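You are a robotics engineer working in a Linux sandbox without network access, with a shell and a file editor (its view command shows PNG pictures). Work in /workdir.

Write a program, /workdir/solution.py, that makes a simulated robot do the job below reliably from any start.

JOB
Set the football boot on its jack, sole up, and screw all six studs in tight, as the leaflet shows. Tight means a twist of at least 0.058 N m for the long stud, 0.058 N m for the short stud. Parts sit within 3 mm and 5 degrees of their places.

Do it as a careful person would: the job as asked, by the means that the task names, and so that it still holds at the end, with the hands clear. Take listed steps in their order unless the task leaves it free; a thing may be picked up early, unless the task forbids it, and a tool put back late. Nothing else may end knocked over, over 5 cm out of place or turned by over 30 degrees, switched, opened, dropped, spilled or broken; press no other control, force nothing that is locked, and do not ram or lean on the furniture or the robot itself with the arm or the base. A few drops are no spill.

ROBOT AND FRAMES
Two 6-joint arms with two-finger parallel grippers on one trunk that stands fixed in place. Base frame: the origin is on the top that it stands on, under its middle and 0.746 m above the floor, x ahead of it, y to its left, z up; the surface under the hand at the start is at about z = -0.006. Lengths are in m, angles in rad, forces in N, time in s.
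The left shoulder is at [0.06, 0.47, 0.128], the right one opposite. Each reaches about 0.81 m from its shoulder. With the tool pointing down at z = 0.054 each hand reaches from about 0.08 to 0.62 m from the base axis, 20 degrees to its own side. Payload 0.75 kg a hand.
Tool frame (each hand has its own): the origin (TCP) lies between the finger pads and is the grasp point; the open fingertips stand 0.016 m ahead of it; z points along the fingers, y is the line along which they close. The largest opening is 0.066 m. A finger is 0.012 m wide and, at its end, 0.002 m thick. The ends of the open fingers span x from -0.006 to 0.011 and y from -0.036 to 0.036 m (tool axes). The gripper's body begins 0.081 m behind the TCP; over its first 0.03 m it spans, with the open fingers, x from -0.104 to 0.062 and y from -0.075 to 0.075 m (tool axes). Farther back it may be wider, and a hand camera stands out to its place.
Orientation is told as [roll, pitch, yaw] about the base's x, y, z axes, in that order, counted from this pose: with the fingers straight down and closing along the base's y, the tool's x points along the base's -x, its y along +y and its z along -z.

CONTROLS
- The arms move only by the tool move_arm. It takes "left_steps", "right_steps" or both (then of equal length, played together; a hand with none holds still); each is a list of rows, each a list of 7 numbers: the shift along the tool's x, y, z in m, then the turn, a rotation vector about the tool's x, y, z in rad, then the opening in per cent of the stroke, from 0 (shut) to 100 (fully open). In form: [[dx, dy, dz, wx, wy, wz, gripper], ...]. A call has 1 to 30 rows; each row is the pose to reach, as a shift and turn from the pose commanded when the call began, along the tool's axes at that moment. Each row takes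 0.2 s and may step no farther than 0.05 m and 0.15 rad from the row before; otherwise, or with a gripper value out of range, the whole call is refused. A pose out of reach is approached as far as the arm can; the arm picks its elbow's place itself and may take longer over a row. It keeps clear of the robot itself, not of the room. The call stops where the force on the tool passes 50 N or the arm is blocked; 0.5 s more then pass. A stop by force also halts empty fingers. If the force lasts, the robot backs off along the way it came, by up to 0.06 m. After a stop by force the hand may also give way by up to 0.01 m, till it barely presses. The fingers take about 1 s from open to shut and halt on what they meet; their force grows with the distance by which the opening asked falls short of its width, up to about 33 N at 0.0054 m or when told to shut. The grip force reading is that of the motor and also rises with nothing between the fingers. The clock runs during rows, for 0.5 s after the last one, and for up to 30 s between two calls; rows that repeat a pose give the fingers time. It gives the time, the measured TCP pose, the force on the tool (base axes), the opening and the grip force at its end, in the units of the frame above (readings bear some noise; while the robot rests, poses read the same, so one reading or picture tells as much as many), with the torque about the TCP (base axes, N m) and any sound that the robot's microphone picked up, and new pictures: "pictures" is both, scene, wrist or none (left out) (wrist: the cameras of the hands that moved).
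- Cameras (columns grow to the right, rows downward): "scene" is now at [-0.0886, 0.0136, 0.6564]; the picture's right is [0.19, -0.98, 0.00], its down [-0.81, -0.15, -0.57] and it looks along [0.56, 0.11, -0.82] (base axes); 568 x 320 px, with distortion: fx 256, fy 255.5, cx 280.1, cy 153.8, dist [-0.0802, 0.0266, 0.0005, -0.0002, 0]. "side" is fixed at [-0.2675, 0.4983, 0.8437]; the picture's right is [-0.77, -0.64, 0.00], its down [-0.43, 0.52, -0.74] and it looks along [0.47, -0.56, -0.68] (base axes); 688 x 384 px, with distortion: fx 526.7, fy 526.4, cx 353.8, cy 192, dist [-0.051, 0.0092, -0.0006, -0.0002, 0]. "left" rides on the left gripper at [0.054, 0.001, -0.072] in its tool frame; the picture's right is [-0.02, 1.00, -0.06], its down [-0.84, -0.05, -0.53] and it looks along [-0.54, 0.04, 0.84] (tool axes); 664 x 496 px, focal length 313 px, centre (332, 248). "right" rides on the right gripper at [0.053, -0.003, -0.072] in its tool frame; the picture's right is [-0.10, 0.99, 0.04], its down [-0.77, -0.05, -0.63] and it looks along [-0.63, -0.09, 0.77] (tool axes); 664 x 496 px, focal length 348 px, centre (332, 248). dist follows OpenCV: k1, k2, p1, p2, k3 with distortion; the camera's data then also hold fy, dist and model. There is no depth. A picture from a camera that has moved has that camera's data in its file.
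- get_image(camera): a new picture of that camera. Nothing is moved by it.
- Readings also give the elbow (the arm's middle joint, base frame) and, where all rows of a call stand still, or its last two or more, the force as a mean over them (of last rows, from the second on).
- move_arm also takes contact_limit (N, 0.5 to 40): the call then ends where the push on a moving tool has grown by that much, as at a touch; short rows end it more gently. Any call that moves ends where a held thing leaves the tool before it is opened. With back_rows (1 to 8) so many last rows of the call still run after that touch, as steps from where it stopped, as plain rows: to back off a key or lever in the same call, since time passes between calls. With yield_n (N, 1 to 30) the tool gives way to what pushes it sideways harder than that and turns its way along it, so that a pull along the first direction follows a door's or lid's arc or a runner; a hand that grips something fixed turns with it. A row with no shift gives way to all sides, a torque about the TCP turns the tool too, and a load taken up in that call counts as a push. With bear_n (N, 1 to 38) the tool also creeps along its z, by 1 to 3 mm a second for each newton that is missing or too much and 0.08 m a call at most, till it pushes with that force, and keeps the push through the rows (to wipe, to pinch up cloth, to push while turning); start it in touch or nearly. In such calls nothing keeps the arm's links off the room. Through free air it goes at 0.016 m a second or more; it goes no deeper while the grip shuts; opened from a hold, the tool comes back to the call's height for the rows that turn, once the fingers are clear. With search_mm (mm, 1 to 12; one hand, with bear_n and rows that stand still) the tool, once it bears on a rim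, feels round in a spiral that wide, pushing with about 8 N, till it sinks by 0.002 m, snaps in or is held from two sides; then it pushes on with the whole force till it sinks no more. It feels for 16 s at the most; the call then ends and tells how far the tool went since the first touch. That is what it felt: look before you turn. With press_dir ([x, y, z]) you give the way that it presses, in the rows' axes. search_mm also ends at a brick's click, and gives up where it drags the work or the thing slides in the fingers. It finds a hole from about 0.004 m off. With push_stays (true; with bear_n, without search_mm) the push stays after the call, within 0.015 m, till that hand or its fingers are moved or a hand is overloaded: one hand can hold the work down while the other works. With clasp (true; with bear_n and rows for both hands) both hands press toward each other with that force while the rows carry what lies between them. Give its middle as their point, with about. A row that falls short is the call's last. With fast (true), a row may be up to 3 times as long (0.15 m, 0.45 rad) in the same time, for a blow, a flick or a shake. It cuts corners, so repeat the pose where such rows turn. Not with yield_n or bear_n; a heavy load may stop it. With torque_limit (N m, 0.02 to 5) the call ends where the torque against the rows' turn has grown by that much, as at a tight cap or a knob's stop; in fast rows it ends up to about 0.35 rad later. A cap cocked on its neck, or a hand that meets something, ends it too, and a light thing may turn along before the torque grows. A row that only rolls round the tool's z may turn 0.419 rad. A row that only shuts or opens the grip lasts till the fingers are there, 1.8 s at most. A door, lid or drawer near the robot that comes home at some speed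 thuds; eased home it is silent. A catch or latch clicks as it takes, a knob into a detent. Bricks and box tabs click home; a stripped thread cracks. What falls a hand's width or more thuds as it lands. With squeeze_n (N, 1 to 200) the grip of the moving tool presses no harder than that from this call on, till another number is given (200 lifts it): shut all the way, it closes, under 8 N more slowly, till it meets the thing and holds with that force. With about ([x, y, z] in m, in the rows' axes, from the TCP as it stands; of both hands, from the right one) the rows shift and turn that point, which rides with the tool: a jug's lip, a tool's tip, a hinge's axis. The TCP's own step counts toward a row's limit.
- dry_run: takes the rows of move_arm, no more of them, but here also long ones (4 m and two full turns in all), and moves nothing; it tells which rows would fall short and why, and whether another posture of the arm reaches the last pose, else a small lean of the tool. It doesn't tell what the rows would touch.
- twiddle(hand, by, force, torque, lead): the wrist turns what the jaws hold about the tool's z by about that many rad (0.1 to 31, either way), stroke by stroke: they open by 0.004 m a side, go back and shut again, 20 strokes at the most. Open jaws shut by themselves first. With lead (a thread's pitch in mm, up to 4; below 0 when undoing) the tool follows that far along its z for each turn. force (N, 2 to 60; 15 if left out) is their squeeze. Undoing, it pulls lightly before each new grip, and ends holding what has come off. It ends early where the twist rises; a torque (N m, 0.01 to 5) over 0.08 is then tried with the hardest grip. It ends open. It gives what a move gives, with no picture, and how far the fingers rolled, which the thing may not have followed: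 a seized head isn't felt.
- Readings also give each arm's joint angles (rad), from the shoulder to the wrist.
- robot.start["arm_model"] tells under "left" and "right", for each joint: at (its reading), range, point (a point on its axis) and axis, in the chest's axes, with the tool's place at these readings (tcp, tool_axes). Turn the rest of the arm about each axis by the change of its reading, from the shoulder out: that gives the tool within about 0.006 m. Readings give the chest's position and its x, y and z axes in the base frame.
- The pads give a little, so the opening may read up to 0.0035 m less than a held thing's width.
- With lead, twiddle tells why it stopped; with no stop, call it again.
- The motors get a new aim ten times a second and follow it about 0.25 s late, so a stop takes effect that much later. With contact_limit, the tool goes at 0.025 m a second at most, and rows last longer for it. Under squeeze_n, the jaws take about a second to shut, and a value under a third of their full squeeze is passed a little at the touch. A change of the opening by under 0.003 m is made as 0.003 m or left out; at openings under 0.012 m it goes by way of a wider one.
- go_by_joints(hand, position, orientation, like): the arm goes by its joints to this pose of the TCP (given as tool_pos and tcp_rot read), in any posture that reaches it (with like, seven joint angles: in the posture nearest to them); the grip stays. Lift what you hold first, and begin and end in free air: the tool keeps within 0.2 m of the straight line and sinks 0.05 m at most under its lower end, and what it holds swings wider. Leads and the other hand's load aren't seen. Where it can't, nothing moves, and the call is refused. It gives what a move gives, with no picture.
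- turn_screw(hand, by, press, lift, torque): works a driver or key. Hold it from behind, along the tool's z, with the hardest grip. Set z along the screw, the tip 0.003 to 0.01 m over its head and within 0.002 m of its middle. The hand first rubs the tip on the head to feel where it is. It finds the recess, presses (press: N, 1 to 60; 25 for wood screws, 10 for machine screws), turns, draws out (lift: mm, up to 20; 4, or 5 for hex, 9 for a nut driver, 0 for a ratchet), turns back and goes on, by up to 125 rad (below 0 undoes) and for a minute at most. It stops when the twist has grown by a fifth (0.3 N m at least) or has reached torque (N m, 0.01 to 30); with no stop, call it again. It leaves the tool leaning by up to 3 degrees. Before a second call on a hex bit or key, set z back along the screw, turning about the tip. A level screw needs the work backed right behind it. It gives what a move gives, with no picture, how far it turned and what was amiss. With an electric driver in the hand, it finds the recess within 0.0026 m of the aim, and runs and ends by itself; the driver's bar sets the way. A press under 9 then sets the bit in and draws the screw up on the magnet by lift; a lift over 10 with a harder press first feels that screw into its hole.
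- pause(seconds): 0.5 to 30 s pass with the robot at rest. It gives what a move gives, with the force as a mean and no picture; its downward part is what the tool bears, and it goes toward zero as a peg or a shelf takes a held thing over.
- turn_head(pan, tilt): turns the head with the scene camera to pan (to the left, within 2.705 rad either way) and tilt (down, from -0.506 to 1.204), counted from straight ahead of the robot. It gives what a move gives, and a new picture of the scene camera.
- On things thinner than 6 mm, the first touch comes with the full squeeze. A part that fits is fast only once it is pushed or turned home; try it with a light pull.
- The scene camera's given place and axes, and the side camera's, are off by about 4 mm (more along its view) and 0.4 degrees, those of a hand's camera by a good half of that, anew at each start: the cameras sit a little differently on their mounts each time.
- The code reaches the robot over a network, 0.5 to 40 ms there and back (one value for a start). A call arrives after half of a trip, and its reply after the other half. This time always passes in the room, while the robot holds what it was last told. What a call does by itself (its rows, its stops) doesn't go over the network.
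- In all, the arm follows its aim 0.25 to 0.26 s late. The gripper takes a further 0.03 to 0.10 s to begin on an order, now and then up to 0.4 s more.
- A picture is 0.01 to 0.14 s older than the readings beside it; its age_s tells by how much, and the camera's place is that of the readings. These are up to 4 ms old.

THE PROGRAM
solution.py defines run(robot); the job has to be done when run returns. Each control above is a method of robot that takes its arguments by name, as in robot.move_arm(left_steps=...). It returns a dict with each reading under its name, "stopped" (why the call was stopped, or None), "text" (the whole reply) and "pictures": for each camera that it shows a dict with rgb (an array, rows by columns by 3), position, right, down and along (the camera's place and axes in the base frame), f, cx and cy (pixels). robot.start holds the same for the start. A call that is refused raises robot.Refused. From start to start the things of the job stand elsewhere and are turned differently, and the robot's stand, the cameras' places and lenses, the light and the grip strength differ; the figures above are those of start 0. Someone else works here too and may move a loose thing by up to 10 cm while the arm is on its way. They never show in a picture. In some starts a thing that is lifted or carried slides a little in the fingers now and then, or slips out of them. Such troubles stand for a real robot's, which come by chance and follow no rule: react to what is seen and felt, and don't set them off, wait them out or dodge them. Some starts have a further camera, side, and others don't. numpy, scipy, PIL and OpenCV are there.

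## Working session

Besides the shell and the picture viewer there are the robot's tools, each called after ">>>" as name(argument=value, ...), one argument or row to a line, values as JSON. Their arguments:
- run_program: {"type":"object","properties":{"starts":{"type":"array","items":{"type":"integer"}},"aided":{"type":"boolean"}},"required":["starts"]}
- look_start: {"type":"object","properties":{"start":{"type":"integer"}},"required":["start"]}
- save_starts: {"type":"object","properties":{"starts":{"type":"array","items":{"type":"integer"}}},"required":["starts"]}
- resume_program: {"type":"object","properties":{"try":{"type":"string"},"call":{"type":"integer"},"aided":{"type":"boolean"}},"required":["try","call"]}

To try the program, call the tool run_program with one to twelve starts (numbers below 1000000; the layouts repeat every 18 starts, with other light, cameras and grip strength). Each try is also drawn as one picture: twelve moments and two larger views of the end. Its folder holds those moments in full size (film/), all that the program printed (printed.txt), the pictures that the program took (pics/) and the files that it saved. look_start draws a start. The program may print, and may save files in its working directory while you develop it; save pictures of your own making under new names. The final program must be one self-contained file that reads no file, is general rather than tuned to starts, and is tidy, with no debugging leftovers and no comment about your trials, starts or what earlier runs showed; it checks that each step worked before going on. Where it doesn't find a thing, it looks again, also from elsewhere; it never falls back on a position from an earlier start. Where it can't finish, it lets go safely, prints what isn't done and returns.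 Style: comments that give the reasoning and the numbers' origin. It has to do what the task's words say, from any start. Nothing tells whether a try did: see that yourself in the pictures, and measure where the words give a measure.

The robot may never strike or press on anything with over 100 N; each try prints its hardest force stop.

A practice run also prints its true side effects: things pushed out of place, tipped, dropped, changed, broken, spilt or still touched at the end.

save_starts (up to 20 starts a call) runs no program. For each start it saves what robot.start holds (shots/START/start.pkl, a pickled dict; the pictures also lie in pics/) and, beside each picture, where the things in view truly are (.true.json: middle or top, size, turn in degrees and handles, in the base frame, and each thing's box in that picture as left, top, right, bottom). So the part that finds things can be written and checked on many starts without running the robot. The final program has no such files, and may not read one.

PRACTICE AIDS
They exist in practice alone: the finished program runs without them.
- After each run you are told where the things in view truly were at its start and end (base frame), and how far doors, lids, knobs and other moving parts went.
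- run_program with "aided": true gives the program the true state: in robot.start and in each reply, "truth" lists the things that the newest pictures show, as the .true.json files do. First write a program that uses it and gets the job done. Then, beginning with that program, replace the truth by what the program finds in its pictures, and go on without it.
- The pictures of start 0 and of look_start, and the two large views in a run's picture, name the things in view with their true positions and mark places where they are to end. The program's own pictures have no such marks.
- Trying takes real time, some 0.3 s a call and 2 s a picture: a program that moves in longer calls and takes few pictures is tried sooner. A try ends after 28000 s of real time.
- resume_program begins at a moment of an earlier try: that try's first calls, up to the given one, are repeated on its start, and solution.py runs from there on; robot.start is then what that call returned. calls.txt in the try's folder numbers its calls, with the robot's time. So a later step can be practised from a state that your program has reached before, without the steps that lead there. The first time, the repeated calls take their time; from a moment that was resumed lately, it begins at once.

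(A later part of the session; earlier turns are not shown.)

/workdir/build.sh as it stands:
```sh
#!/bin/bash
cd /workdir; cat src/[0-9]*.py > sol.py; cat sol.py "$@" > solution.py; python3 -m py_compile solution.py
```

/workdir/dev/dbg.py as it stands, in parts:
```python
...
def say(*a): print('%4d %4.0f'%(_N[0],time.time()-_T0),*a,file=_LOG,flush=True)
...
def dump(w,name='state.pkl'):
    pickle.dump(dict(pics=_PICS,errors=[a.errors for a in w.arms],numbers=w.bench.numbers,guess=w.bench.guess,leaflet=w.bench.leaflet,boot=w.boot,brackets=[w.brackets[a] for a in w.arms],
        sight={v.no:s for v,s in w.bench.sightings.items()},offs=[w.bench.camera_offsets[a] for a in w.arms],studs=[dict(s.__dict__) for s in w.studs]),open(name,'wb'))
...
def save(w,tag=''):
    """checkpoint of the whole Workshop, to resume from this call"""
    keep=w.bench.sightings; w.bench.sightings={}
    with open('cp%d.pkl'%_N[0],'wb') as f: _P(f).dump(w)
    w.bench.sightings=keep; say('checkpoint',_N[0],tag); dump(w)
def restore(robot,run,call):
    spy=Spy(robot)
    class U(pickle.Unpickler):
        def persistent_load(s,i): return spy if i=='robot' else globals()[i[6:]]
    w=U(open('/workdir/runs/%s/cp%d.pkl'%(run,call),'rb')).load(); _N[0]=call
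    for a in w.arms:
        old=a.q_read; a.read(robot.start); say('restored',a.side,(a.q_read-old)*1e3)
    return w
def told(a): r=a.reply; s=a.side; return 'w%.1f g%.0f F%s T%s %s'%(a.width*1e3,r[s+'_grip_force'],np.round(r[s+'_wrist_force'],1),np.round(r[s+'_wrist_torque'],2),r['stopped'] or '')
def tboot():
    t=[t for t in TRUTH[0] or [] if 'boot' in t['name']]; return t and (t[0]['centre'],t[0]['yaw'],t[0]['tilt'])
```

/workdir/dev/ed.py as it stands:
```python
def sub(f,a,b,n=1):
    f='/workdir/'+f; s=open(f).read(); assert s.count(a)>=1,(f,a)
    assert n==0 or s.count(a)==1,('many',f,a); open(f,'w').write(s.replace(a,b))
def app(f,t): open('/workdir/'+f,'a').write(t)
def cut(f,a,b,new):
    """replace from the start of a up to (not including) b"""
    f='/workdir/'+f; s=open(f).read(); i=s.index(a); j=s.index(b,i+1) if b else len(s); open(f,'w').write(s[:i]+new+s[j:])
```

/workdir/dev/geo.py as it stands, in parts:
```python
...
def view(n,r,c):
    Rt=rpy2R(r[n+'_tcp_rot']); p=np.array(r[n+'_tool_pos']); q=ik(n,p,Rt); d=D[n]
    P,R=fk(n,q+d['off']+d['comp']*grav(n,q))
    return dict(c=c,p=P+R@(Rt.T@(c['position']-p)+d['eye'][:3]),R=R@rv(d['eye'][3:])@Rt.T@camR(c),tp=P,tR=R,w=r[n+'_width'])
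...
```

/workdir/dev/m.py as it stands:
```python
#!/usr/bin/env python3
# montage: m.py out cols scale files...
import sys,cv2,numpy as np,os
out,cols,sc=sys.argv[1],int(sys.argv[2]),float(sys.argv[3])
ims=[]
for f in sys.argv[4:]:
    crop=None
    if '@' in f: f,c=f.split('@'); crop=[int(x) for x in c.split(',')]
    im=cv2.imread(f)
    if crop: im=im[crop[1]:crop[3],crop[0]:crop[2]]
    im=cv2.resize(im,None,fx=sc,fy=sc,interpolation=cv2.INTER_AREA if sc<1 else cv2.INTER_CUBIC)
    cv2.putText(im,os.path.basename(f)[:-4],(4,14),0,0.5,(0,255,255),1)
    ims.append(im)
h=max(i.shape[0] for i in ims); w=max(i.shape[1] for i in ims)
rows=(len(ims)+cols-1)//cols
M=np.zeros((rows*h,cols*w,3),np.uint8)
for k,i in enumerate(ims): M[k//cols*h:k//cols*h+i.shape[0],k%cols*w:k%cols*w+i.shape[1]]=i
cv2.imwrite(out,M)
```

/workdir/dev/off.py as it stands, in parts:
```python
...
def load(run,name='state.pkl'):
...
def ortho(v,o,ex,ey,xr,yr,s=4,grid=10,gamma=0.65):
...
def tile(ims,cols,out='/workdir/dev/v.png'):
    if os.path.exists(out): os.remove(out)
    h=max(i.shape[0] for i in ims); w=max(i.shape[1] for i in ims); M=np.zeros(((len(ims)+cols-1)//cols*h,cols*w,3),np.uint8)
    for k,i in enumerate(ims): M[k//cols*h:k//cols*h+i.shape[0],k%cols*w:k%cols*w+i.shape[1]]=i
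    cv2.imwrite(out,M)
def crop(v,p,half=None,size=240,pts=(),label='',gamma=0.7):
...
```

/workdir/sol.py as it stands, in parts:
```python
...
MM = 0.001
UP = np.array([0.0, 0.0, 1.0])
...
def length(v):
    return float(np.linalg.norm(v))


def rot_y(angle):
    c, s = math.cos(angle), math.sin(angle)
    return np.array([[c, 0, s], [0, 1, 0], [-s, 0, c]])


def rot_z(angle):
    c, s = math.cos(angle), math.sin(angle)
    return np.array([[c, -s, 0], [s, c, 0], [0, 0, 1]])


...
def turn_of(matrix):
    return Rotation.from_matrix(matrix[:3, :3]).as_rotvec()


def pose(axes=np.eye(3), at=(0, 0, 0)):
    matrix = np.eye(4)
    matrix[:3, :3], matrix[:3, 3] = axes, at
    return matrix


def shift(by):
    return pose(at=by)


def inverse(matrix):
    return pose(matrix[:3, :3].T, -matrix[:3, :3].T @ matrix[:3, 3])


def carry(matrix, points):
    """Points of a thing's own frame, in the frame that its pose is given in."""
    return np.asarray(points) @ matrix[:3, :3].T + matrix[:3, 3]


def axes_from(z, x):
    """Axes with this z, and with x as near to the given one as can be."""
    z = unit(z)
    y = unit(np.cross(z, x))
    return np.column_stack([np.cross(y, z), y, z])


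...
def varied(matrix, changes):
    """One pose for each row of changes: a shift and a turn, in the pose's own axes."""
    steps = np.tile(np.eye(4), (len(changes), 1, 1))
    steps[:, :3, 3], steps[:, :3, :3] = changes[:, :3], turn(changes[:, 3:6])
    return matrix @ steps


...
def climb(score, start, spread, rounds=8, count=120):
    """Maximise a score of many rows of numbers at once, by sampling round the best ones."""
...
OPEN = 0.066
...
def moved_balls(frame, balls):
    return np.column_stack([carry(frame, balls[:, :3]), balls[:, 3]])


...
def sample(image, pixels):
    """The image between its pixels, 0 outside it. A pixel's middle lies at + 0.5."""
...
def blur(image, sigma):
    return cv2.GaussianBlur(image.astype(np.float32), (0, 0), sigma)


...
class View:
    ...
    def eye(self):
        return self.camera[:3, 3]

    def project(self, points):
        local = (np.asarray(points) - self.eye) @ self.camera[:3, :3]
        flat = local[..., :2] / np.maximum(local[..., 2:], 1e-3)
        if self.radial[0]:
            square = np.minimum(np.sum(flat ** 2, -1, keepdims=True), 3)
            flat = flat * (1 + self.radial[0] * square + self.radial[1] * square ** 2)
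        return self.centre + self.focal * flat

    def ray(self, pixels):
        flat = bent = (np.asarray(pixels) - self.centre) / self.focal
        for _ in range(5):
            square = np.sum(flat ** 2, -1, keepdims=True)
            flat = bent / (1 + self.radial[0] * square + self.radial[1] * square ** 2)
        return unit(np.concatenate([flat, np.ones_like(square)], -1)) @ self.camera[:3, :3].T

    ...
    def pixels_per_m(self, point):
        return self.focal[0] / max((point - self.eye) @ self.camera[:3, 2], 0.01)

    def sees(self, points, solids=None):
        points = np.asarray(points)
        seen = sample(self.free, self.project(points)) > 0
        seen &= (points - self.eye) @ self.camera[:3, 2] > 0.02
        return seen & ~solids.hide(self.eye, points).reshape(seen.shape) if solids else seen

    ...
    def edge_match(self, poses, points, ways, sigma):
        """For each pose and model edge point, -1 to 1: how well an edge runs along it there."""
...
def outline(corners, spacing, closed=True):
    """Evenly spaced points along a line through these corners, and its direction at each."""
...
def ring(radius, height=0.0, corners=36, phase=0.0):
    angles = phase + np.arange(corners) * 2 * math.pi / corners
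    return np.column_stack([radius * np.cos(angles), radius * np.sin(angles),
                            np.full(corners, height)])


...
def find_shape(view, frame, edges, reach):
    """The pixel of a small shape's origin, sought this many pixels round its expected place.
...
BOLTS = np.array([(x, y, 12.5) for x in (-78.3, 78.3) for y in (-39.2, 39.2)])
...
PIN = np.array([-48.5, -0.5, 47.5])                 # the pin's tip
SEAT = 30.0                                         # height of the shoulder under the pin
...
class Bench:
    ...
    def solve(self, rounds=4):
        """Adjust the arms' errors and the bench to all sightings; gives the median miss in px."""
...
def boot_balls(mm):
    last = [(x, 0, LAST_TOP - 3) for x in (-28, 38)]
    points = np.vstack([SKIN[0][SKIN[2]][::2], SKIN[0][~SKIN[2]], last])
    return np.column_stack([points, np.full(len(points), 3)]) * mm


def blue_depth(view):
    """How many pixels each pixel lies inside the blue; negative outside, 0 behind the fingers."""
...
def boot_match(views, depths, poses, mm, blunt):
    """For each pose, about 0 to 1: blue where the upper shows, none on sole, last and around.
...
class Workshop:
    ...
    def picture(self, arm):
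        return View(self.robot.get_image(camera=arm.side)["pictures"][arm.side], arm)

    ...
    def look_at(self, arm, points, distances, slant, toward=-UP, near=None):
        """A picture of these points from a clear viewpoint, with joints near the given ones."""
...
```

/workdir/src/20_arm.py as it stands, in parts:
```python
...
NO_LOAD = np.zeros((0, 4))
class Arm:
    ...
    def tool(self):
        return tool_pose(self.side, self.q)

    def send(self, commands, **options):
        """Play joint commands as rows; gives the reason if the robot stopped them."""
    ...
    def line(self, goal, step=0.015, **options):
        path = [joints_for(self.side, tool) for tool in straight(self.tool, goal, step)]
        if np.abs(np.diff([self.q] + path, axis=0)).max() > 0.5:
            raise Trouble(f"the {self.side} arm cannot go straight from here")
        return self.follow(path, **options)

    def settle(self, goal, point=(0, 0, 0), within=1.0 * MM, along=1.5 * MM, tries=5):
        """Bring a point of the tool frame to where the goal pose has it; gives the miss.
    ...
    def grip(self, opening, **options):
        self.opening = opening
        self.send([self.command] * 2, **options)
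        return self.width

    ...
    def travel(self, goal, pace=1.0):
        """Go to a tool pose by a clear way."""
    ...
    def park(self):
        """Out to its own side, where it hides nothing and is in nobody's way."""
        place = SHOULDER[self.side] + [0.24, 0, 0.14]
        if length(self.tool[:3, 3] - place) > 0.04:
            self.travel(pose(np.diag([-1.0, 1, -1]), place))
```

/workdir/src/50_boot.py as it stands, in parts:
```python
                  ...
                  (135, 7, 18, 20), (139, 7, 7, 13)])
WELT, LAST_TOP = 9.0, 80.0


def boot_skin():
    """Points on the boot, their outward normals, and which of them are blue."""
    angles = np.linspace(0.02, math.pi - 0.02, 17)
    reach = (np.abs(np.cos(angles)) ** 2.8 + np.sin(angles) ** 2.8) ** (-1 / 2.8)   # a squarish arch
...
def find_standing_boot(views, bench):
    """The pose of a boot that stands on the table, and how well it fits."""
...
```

View /workdir/dev/v.png

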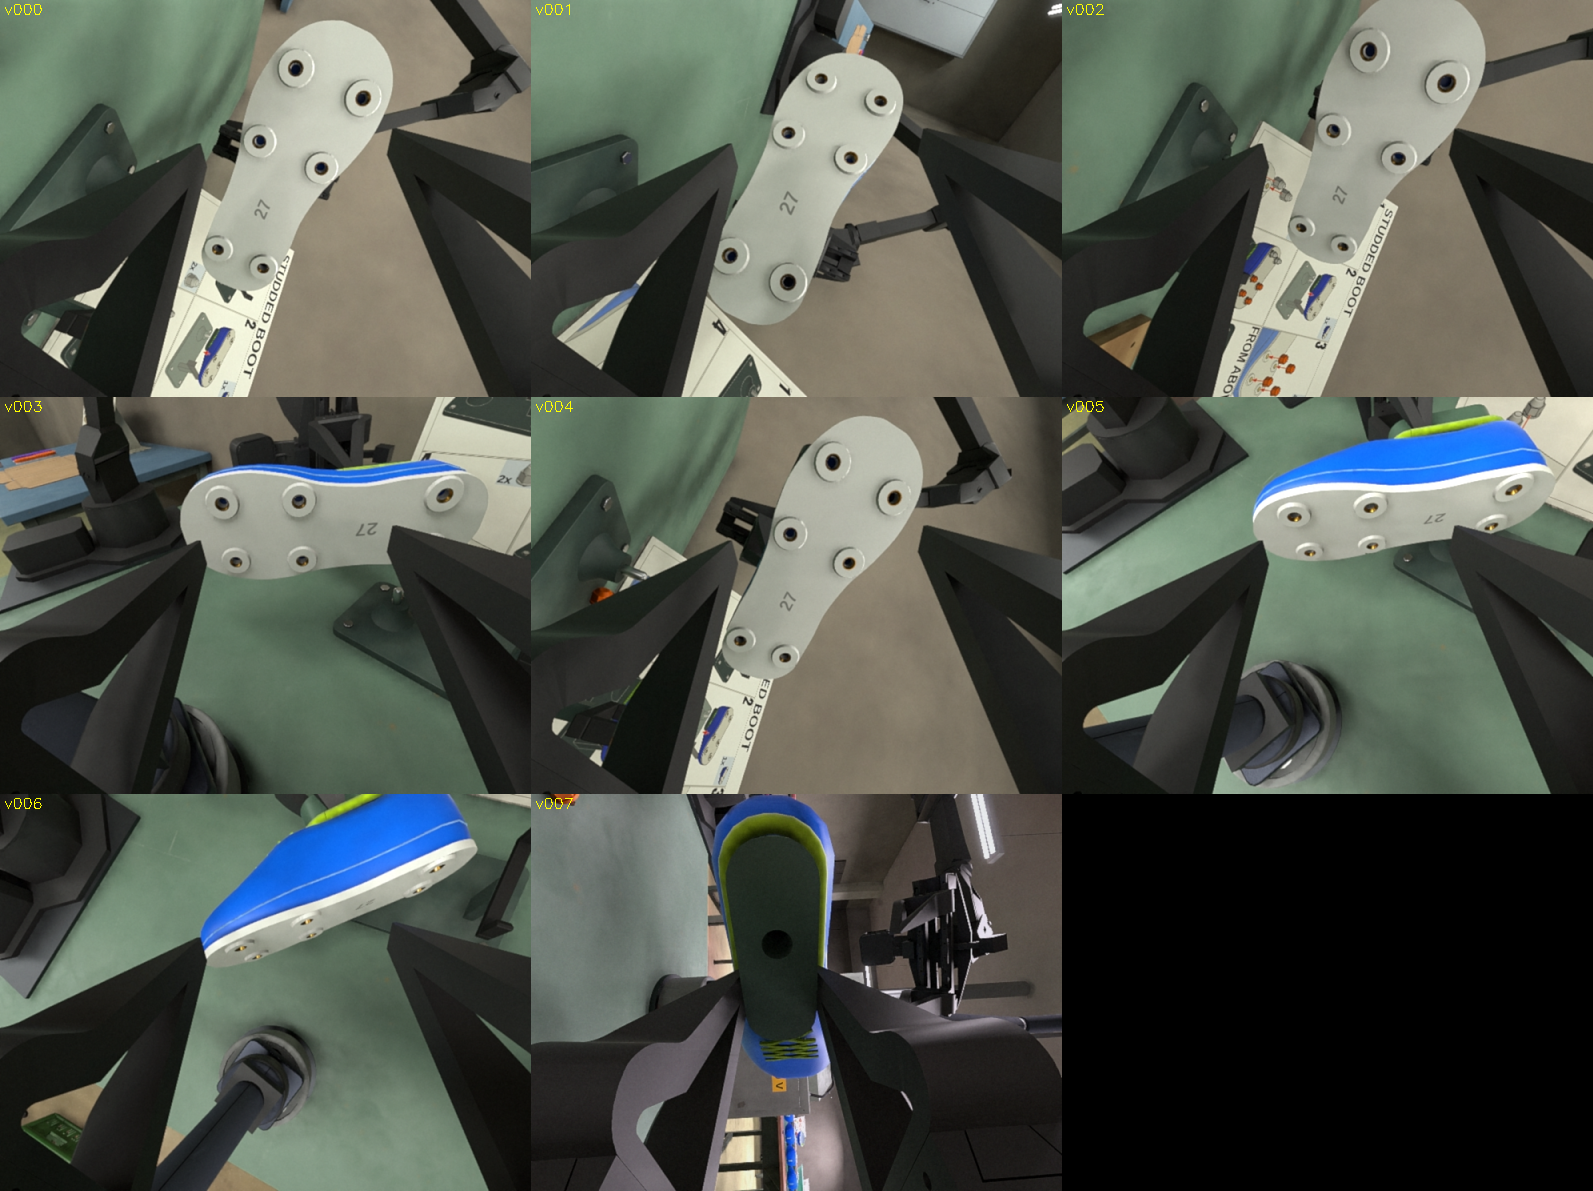

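```bash
cd /workdir && cat > /tmp/a.py <<'EOF'
import sys,json,time; sys.path.insert(0,'/workdir/dev')
from off import *
w,V,S=load('009_start0'); B=w.boot; mm=w.bench.mm
def tri(obs):
    A=0;b=0
    for k,uv in obs:
        r=V[k].ray(np.array(uv,float)); M=np.eye(3)-np.outer(r,r); A=A+M; b=b+M@V[k].eye
    X=np.linalg.solve(A,b); return X,np.array([length(V[k].project(X)-uv) for k,uv in obs])
P={0:[(295,68),(363,98),(259,141),(321,168),(217,249),(262,267)],1:[(821,78),(880,101),(788,133),(851,158),(730,255),(788,282)],2:[(1369,50),(1446,82),(1333,131),(1398,158),(1301,227),(1343,246)],4:[(832,462),(894,498),(790,534),(849,563),(739,641),(785,657)]}
X=[]
for i in range(6):
    x,e=tri([(k,(np.array(p[i])-[531*(k%3),397*(k//3)])/.8) for k,p in P.items()])
    for it in range(2):
        obs=[]
        for k in range(6):
            if V[k].sees(x+ring(8,0,6)*MM@B[:3,:3].T).all():
                best=max(((find_shape(V[k],pose(B[:3,:3],x),outline(ring(r)*MM,.5*MM),3),r) for r in (3.9,4.1,4.3,4.5)),key=lambda a:a[0][1]); obs.append((k,best[0][0])); 
                if it and i==0: print(best)
        x,e=tri(obs)
    X.append(x); print(carry(inverse(B),x)/mm,e)
X=np.array(X); u,s,vt=np.linalg.svd(X-X.mean(0)); print(s*1e3,B[:3,:3].T@vt[2]*100)
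# 6-dof silhouette fit in the right arm's frame
vs=V[3:7]; D=[blue_depth(v) for v in vs]
best,fit=climb(lambda r:boot_match(vs,D,varied(B,r),mm,.005),np.zeros(6),[.003]*3+[.03]*3,14); print(best*1e3,fit)
# hole of the last in the left picture
best,fit=climb(lambda r:V[7].edge_match(varied(B@shift([0,0,.08]),np.column_stack([r,0*r])),*outline(ring(4.5)*MM,.5*MM),1.5).mean(1),np.zeros(3),[.002,.002,.0001]); print(best*1e3,fit)
n=vt[2]*np.sign(vt[2]@B[:3,2]); F=pose(axes_from(n,B[:3,0]),X[4:].mean(0)); print(carry(inverse(F),X)/mm)
ims=[ortho(V[k],F[:3,3],F[:3,0],F[:3,1],(-35,170),(-50,50),4,gamma=1) for k in (0,1)]+[ortho(V[6],F[:3,3]+.027*F[:3,1],F[:3,0],F[:3,2],(-35,170),(-20,80),4,gamma=1)]
ims+=[np.hstack([crop(V[k],X[i],None,400,gamma=1) for k,i in ((2,1),(5,0))])]
ims+=[ortho(V[7],carry(B,[0,0,.08]),B[:3,0],B[:3,1],(-50,50),(-25,25),8,5,gamma=.5)]
T=w.right.tool; ims+=[ortho(V[7],carry(T,[0,0,-.08]),T[:3,0],T[:3,1],(-130,100),(-90,90),2.2,gamma=.5)]; print(carry(inverse(T),V[7].eye))
tile(ims,2)
EOF
python3 /tmp/a.py
```

```text
((array([369.57,  85.49]), 0.8532901061565186), 4.1)
((array([362.79,  98.49]), 0.784797152138368), 4.1)
((array([383.12,  64.97]), 0.8431653346394212), 4.1)
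((array([295.23, 206.62]), 0.733138409290141), 4.1)
((array([377.5 ,  81.79]), 0.8543310684052144), 4.1)
((array([310.17, 195.1 ]), 0.6735244221063412), 4.1)
[106.88 -13.25  -0.61] [1.83 0.8  0.59 1.19 0.99 0.8 ]
[106.86  28.03  -0.73] [1.55 1.01 0.52 1.34 0.74 0.92]
[ 61.65 -16.96  -0.35] [1.37 1.04 0.54 1.36 0.77 0.76]
[61.63 24.31 -0.46] [1.47 1.1  0.3  1.52 0.7  1.27]
[-19.44 -15.79   0.77] [0.76 0.43 0.31]
[-19.    18.45   0.1 ] [0.77 1.2  0.25 1.43 0.35 0.85]
[128.21  47.93   0.39] [ 0.86  0.69 99.99]
[ -2.16   0.01   0.36 -34.06  -6.66  -2.07] 0.15233658988579224
[-1.15 -1.6   0.31] 0.6099425749070786
[[126.11 -14.57  -0.05]
 [126.09  26.71   0.11]
 [ 80.88 -18.29  -0.22]
 [ 80.86  22.99  -0.04]
 [ -0.22 -17.12   0.22]
 [  0.22  17.12  -0.22]]
[0.1  0.06 0.22]
```

View /workdir/dev/v.png

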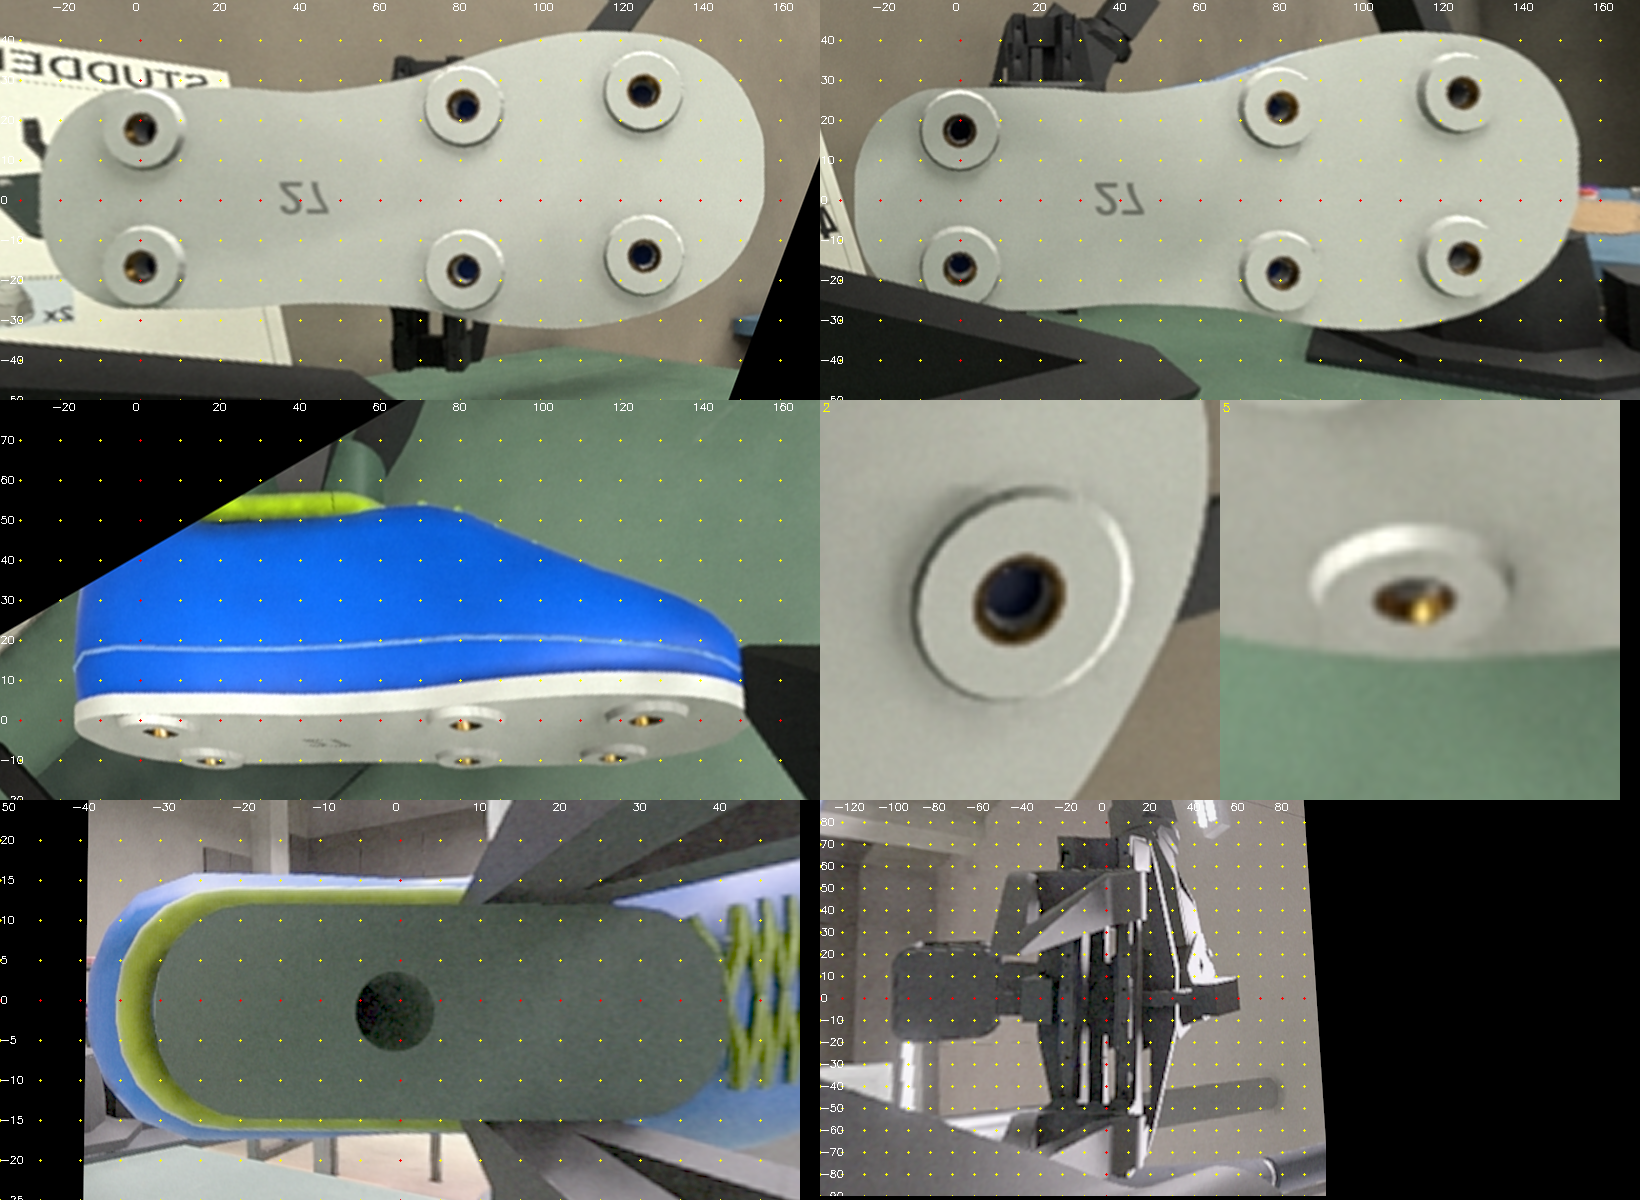

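```bash
cd /workdir/dev && python3 - <<'EOF'
from ed import *
sub('src/50_boot.py','''WELT, LAST_TOP = 9.0, 80.0
''','''WELT, LAST_TOP = 9.0, 80.0
# The mouths of the threaded inserts: four in the forefoot, then two in the heel.
SOCKETS = np.array([(x, y + side * apart, 0) for x, y, apart in
                    ((107.9, 6.1, 20.65), (62.7, 2.35, 20.65), (-18.2, 0, 17.1)) for side in (1, -1)])
INSERT = 4.1        # radius of the brass
''')
app('src/50_boot.py','''def dark_marks(view):
    """The middles of dark oval marks on an even, bright ground."""
    blue = blur(view.rgb[..., 2], 0.8)          # brass is dark in blue even where it glints
    ground = cv2.morphologyEx(blue, cv2.MORPH_CLOSE, np.ones((75, 75)))
    dark = cv2.morphologyEx((blue < 0.62 * ground).astype(np.uint8), cv2.MORPH_CLOSE, np.ones((3, 3)))
    marks = []
    for contour in cv2.findContours(dark, cv2.RETR_LIST, cv2.CHAIN_APPROX_NONE)[0]:
        hull = cv2.convexHull(contour)
        moments = cv2.moments(hull)
        if 25 < moments["m00"] < 5000:
            middle = np.array([moments["m10"], moments["m01"]]) / moments["m00"]
            inner, outer = (sample(blue, middle + 0.5 + k * (hull[:, 0] - middle)) for k in (0.5, 1.8))
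            if np.median(inner) < 0.65 * outer.min():
                marks.append(middle + 0.5)
    return np.reshape(marks, (-1, 2))


def match_sole(view, expected, mm, reach):
    """The boot's pose, within `reach` of the expected one, that puts most sockets on marks."""
    sockets, marks = SOCKETS * mm, dark_marks(view)
    rays = view.ray(marks)
    flat = rays @ view.camera[:3, :3]
    flat = flat[:, :2] / flat[:, 2:]
    near = [np.nonzero(np.linalg.norm(np.cross(rays, place - view.eye), axis=1) < reach)[0]
            for place in carry(expected, sockets)]
    ends = np.vstack([sockets, LAST_TOP * mm * UP])
    best, found = 3, None
    for three in map(list, itertools.combinations(range(6), 3)):
        for chosen in map(list, itertools.product(*(near[k] for k in three))):
            if len(set(chosen)) < 3 or len({k % 2 for k in three}) < 2:
                continue
            _, turns, shifts = cv2.solveP3P(sockets[three], flat[chosen], np.eye(3), None,
                                            cv2.SOLVEPNP_AP3P)
            for vector, at in zip(turns, shifts):
                boot = view.camera @ pose(cv2.Rodrigues(vector)[0], at.ravel())
                off = np.linalg.norm(carry(boot, ends) - carry(expected, ends), axis=1).max()
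                if off < 2 * reach:
                    gaps = np.cross(rays, carry(boot, sockets)[:, None] - view.eye)
                    gaps = np.linalg.norm(gaps, axis=2).min(1) / (2.5 * MM)
                    value = np.sum((gaps < 1) * (1 - 0.3 * gaps)) - 0.3 * off / reach
                    if value > best:
                        best, found = value, boot
    return found


def find_sole(view, expected, mm, reach, lean=0.3):
    """The boot's pose from four or more of its sockets, or None.

    `lean` is how far, in rad, it may be expected to be tilted from the expected pose.
    """
    boot = match_sole(view, expected, mm, reach)
    return None if boot is None else refine_sole(view, boot, expected, mm, lean)


def refine_sole(view, boot, expected, mm, lean):
    edges, places, pixels = outline(ring(INSERT * mm), 0.6 * MM), [], []
    for socket in SOCKETS * mm:
        frame = boot @ shift(socket)
        if view.sees(carry(frame, edges[0])).mean() > 0.8:
            pixel, fit = find_shape(view, frame, edges, 1 + 2.5 * MM * view.pixels_per_m(frame[:3, 3]))
            if fit > 0.42:
                places.append(socket)
                pixels.append(pixel)
    if len(places) < 4:
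        return None

    def misses(change):
        trial = varied(boot, change[None])[0]
        tilt = np.cross(trial[:3, 2], expected[:3, 2])
        return np.r_[(view.project(carry(trial, places)) - pixels).ravel() / 0.4, tilt / lean]

    result = least_squares(misses, np.zeros(6), loss="soft_l1", x_scale=[MM] * 3 + [0.01] * 3)
    return varied(boot, result.x[None])[0]


''')
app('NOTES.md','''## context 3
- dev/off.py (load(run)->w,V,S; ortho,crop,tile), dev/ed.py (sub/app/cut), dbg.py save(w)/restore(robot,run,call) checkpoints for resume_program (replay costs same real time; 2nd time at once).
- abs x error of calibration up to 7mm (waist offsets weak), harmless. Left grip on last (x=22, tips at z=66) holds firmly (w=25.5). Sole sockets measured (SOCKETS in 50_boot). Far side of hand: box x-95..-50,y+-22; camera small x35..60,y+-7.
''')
EOF
cd .. && ./build.sh && cat > /tmp/a.py <<'EOF'
import sys,json,time; sys.path.insert(0,'/workdir/dev')
from off import *
w,V,S=load('009_start0'); B=w.boot; mm=w.bench.mm
w2,V2,S2=load('008_start0')
for v in V[:7]+V2[21:25]:
    t=time.time(); P=find_sole(v,B,mm,.03); print(v.no,len(dark_marks(v)),'%.2f'%(time.time()-t),P is not None and ((inverse(B)@P)[:3,3]*1e3,turn_of(inverse(B)@P)*1e3))
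w,V,S=load('008_start3'); P,f=find_standing_boot(V[15:16],w.bench); print(P,f)
EOF
python3 /tmp/a.py
```

```text
0 12 0.08 (array([-1.42,  1.82,  0.79]), array([-5.09, 11.73,  1.07]))
1 7 0.05 (array([-1.3 ,  1.45,  0.85]), array([ 3.26, 10.83, -1.3 ]))
2 11 0.05 (array([-1.17,  1.24,  0.15]), array([-2.98, 10.54, -0.25]))
3 6 0.04 (array([-0.38,  1.11,  0.25]), array([ 1.38,  7.88, -1.31]))
4 10 0.05 (array([-1.19,  1.16,  0.38]), array([-3.63,  9.84, -2.58]))
5 6 0.05 (array([-0.55,  1.01,  0.12]), array([-1.41,  5.96, -0.67]))
6 2 0.01 False
21 10 0.01 False
22 11 0.04 (array([-1.71,  0.88, -0.02]), array([-0.75, 10.62,  4.52]))
23 15 0.05 (array([-1.8 ,  2.76,  0.17]), array([ -1.84, -16.95,   5.89]))
24 11 0.02 False
[[-0.99  0.13  0.    0.29]
 [-0.13 -0.99  0.    0.08]
 [ 0.    0.    1.   -0.  ]
 [ 0.    0.    0.    1.  ]] 0.511717340391397
```

```bash
cd /workdir && cat > dev/e8.py <<'EOF'
def boot_grip(x,z,tilt,flip,mm): return pose(rot_y(tilt)@rot_z(flip),np.array([x,0,z])*mm)@shift([0,0,-.016])
def run(robot):
    w=restore(robot,'008_start0',59); L,R=w.arms; b=w.bench; mm=b.mm
    def inhand(held):
        v=w.picture(R); P=find_sole(v,R.tool@held,mm,.025)
        if P is None: say('sole not found',told(R)); return held
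        h=inverse(R.tool)@P; say('held',v.no,h[:3,3]*1e3,turn_of(h)*1e3,told(R),carry(P,np.array([47.3,5.5,40])*mm)*1e3,tboot()); return h
    try:
        B=L.tool@w.held; take=boot_grip(22,35,0,0,mm)
        R.line(B@take@shift([0,0,-.06])); B=R.tool@inhand(inverse(R.tool)@B)
        R.line(B@take@shift([0,0,-.045])); R.line(B@take); say(R.settle(B@take,within=1.5*MM,along=3*MM)*1e3)
        held=inhand(inverse(R.tool)@B)
        R.grip(0); held=inhand(held); L.grip(OPEN); L.load=NO_LOAD; held=inhand(held); w.picture(L)
        L.line(L.tool@shift([0,0,-.05])); w.picture(L); R.load=moved_balls(held,boot_balls(mm))
        L.park()
        seat=b.jack@pose(np.diag([1.,-1,-1]),np.r_[PIN[:2],SEAT+LAST_TOP]*mm)
        R.travel(shift([0,0,.06])@seat@inverse(held),.7); held=inhand(held)
        R.line(shift([0,0,.03])@seat@inverse(held)); held=inhand(held)
        w.held=held; save(w,'over jack')
        pts=carry(b.jack,np.array([PIN,PIN+[0,0,30],BOLTS[0],BOLTS[1]])*mm)
        for t in ([1,0,-.3],[.2,1,-.3]):
            try: w.look_at(L,pts,(.16,.22),.2,b.jack[:3,:3]@t)
            except Trouble as e: say(e)
        save(w,'watching')
    except Exception: say(traceback.format_exc())
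    dump(w)
EOF
./build.sh dev/dbg.py dev/e8.py
```

```text
(no output)
```

>>> resume_program(
  try="008_start0",
  call=59,
  aided=true,
)

```text
start 0: the program ran to its end; ended at 208 s after 25 calls; force stops 0; side effects: boot is still touched; picture: runs/010_start0/film.png
truly, at the start (base frame, m): football boot middle [0.278, 0.18, 0.034], turned -162.0 degrees; long stud middle [0.246, -0.271, 0.002], turned -180.0 degrees; long stud middle [0.353, -0.266, 0.002], turned 103.0 degrees; short stud middle [0.303, 0.022, 0.011], turned 146.0 degrees; short stud middle [0.208, -0.091, 0.002], turned 4.0 degrees; short stud middle [0.258, -0.304, 0.002], turned -148.0 degrees; short stud middle [0.328, -0.309, 0.002], turned -128.0 degrees; leaflet middle [0.494, -0.037, 0.127], turned -77.0 degrees
truly, at the end (base frame, m): football boot middle [0.261, -0.012, 0.087], turned -76.0 degrees; long stud middle [0.246, -0.271, 0.002], turned -180.0 degrees; long stud middle [0.353, -0.266, 0.002], turned 103.0 degrees; short stud middle [0.303, 0.022, 0.011], turned 146.0 degrees; short stud middle [0.208, -0.091, 0.002], turned 4.0 degrees; short stud middle [0.258, -0.304, 0.002], turned -148.0 degrees; short stud middle [0.328, -0.309, 0.002], turned -128.0 degrees; leaflet middle [0.494, -0.037, 0.127], turned -77.0 degrees
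```

```bash
cd /workdir && cat runs/010_start0/log.txt; rm -f dev/v.png; dev/m.py dev/v.png 4 0.6 runs/010_start0/v0*.png
```

```text
  59    0 restored left [ 0.21  1.01 -0.28 -0.48  1.05  0.79]
  59    0 restored right [-0.47  2.26 -0.28 -1.04  2.04  1.77]
  61    2 sole not found w66.0 g0 F[-1.  -6.5  4.1] T[ 0.    0.16 -0.03] 
  65    7 [-0.05 -1.1  -0.02]
  66    7 held 1 [-23.69   1.36 -20.35] [2.96 9.9  0.53] w66.0 g0 F[-0.6 -5.1  3.7] T[-0.18  0.05  0.  ]  [171.33  57.66 149.37] ([0.176, 0.058, 0.148], 147.0, 91)
  68    9 sole not found w52.0 g33 F[ 0.  -3.1  3.9] T[-0.27  0.14  0.05] 
  70   11 sole not found w52.0 g33 F[ 0.  -3.1  3.9] T[-0.27  0.14  0.05] 
  77   31 held 6 [-23.56  -0.87 -20.49] [ 6.85  3.7  -2.92] w52.0 g33 F[ -6.6 -15.1  -7.3] T[ 0.17 -0.1   0.08]  [255.27  -9.31 118.84] ([0.259, -0.008, 0.119], -76.0, 1)
  79   33 held 7 [-23.39  -0.78 -20.52] [ 8.03  3.99 -3.3 ] w52.0 g33 F[ 6.7 16.9 -3.4] T[-0.04  0.01 -0.08]  [257.76 -12.32  86.7 ] ([0.261, -0.011, 0.087], -77.0, 1)
  79   33 checkpoint 79 over jack
  84   48 checkpoint 84 watching
```

View /workdir/dev/v.png

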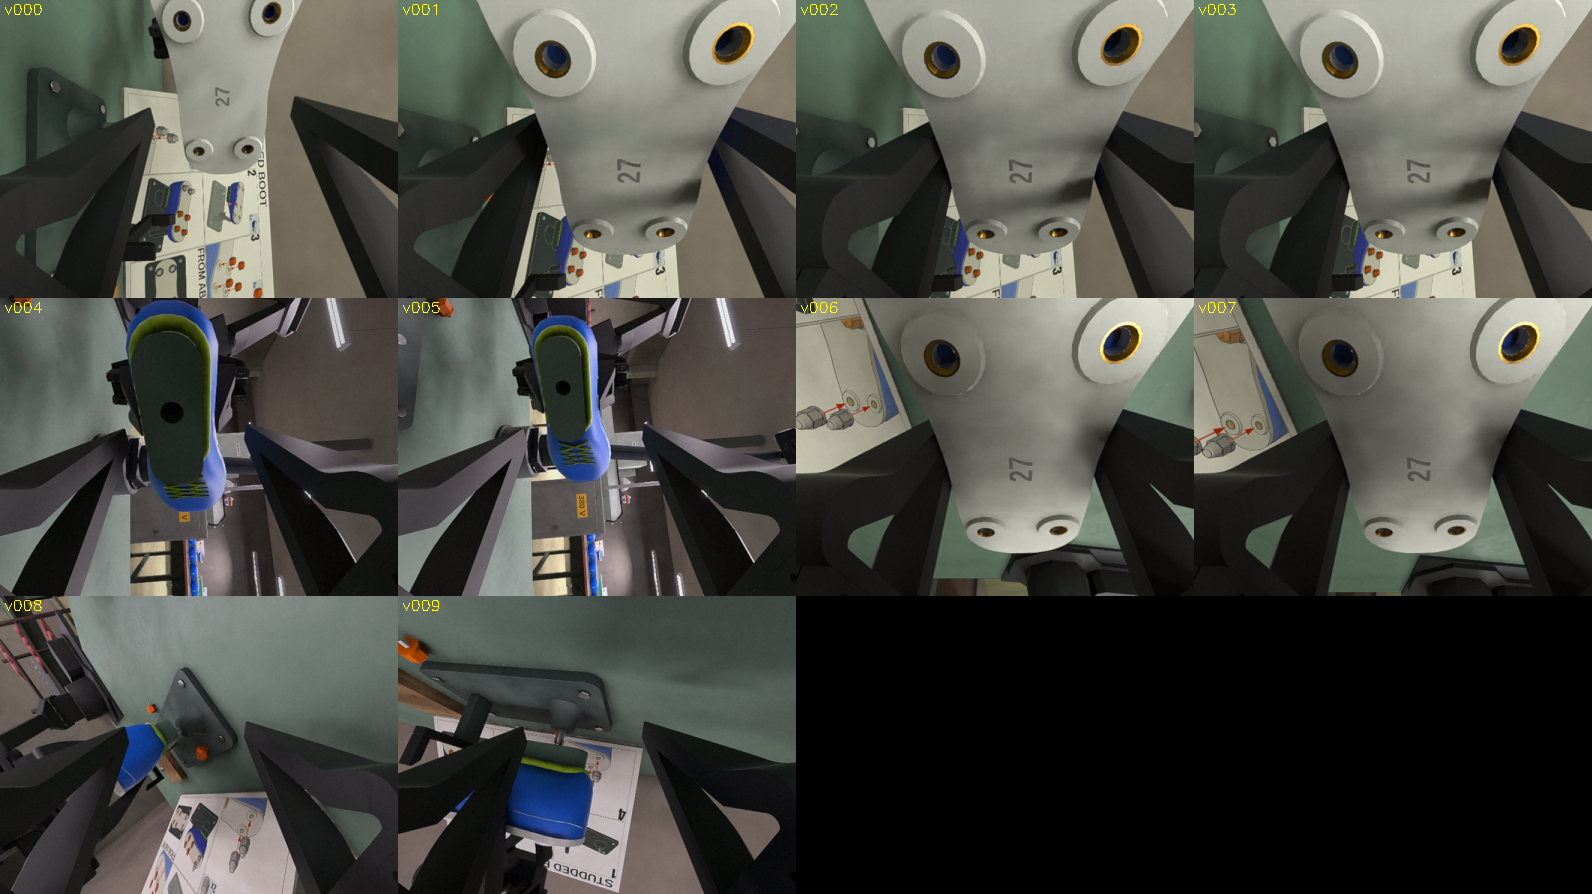

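```bash
cd /workdir && cat > /tmp/a.py <<'EOF'
import sys,json,time; sys.path.insert(0,'/workdir/dev')
from off import *
w,V,S=load('010_start0'); ims=[]
for v in V[0],V[2],V[6]:
    blue = blur(v.rgb[..., 2], 0.8); ground = cv2.morphologyEx(blue, cv2.MORPH_CLOSE, np.ones((75, 75)))
    im=np.dstack([blue,blue,np.where(blue<.62*ground,160,blue)]).astype(np.uint8)
    for m in dark_marks(v): cv2.drawMarker(im,tuple(int(x) for x in m),(0,255,0),0,7)
    ims.append(im[:,100:])
tile(ims,3)
EOF
python3 /tmp/a.py
cat > dev/e9.py <<'EOF'
def run(robot):
    w=restore(robot,'010_start0',84); L,R=w.arms; b=w.bench; mm=b.mm
    seat=b.jack@pose(np.diag([1.,-1,-1]),np.r_[PIN[:2],SEAT+LAST_TOP]*mm); held=w.held; mouth=carry(held,LAST_TOP*mm*UP)
    def st(t): say(t,(carry(inverse(b.jack)@R.tool,mouth)-PIN*mm)*1e3,turn_of(inverse(seat)@R.tool@held)*1e3,told(R))
    def inhand():
        v=w.picture(R); P=refine_sole(v,R.tool@held,R.tool@held,mm,.3); h=inverse(R.tool)@P; say('held',v.no,h[:3,3]*1e3,turn_of(h)*1e3,tboot())
    def at(x,y,z): return shift(b.jack[:3,:3]@np.array([x,y,z+17.5])*MM)@seat@inverse(held)
    try:
        for off in ((0,0),(2,0),(0,-2),(-3,3)):
            R.line(at(*off,4),.005); R.settle(at(*off,4),mouth,.6*MM); st(('above',off))
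            for z in (-1,-5,-9):
                R.line(at(*off,z),.002,free=False); st(z)
            inhand(); w.picture(L)
            R.line(at(*off,8),.004,free=False); st('up')
        off=(2.5,-2); R.line(at(*off,2),.005); R.settle(at(*off,2),mouth,.6*MM); st(('above',off))
        R.send([R.command]*5,bear_n=5,search_mm=5); st('search'); say(R.reply['time_s']); inhand(); w.picture(L)
        R.send([R.command]*10,bear_n=5); st('bear'); inhand(); w.picture(L)
        save(w,'seated?')
    except Exception: say(traceback.format_exc())
    dump(w)
EOF
./build.sh dev/dbg.py dev/e9.py
```

```text
(no output)
```

View /workdir/dev/v.png

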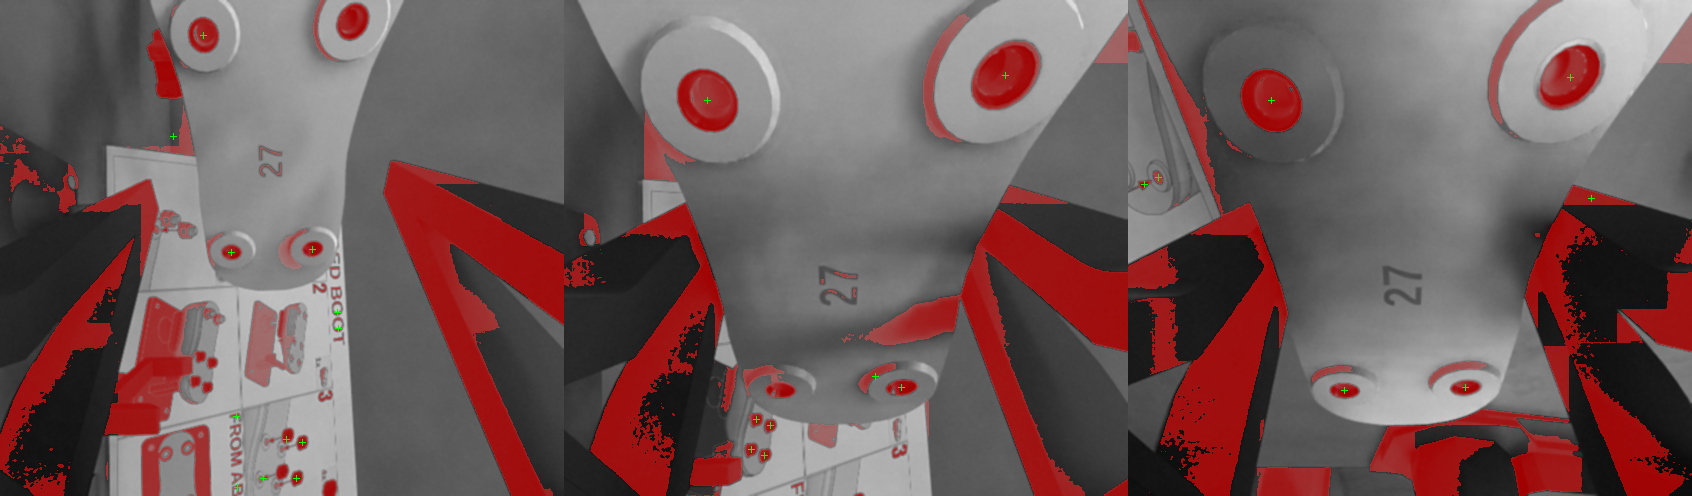

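>>> resume_program(
  try="010_start0",
  call=84,
  aided=true,
)

```text
start 0: the program ran to its end; ended at 262 s after 50 calls; force stops 0; side effects: boot is still touched; picture: runs/011_start0/film.png
truly, at the start (base frame, m): football boot middle [0.278, 0.18, 0.034], turned -162.0 degrees; long stud middle [0.246, -0.271, 0.002], turned -180.0 degrees; long stud middle [0.353, -0.266, 0.002], turned 103.0 degrees; short stud middle [0.303, 0.022, 0.011], turned 146.0 degrees; short stud middle [0.208, -0.091, 0.002], turned 4.0 degrees; short stud middle [0.258, -0.304, 0.002], turned -148.0 degrees; short stud middle [0.328, -0.309, 0.002], turned -128.0 degrees; leaflet middle [0.494, -0.037, 0.127], turned -77.0 degrees
truly, at the end (base frame, m): football boot middle [0.263, -0.015, 0.065], turned -77.0 degrees; long stud middle [0.246, -0.271, 0.002], turned -180.0 degrees; long stud middle [0.353, -0.266, 0.002], turned 103.0 degrees; short stud middle [0.208, -0.091, 0.002], turned 4.0 degrees; short stud middle [0.258, -0.304, 0.002], turned -148.0 degrees; short stud middle [0.328, -0.309, 0.002], turned -128.0 degrees; leaflet middle [0.494, -0.037, 0.127], turned -77.0 degrees
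```

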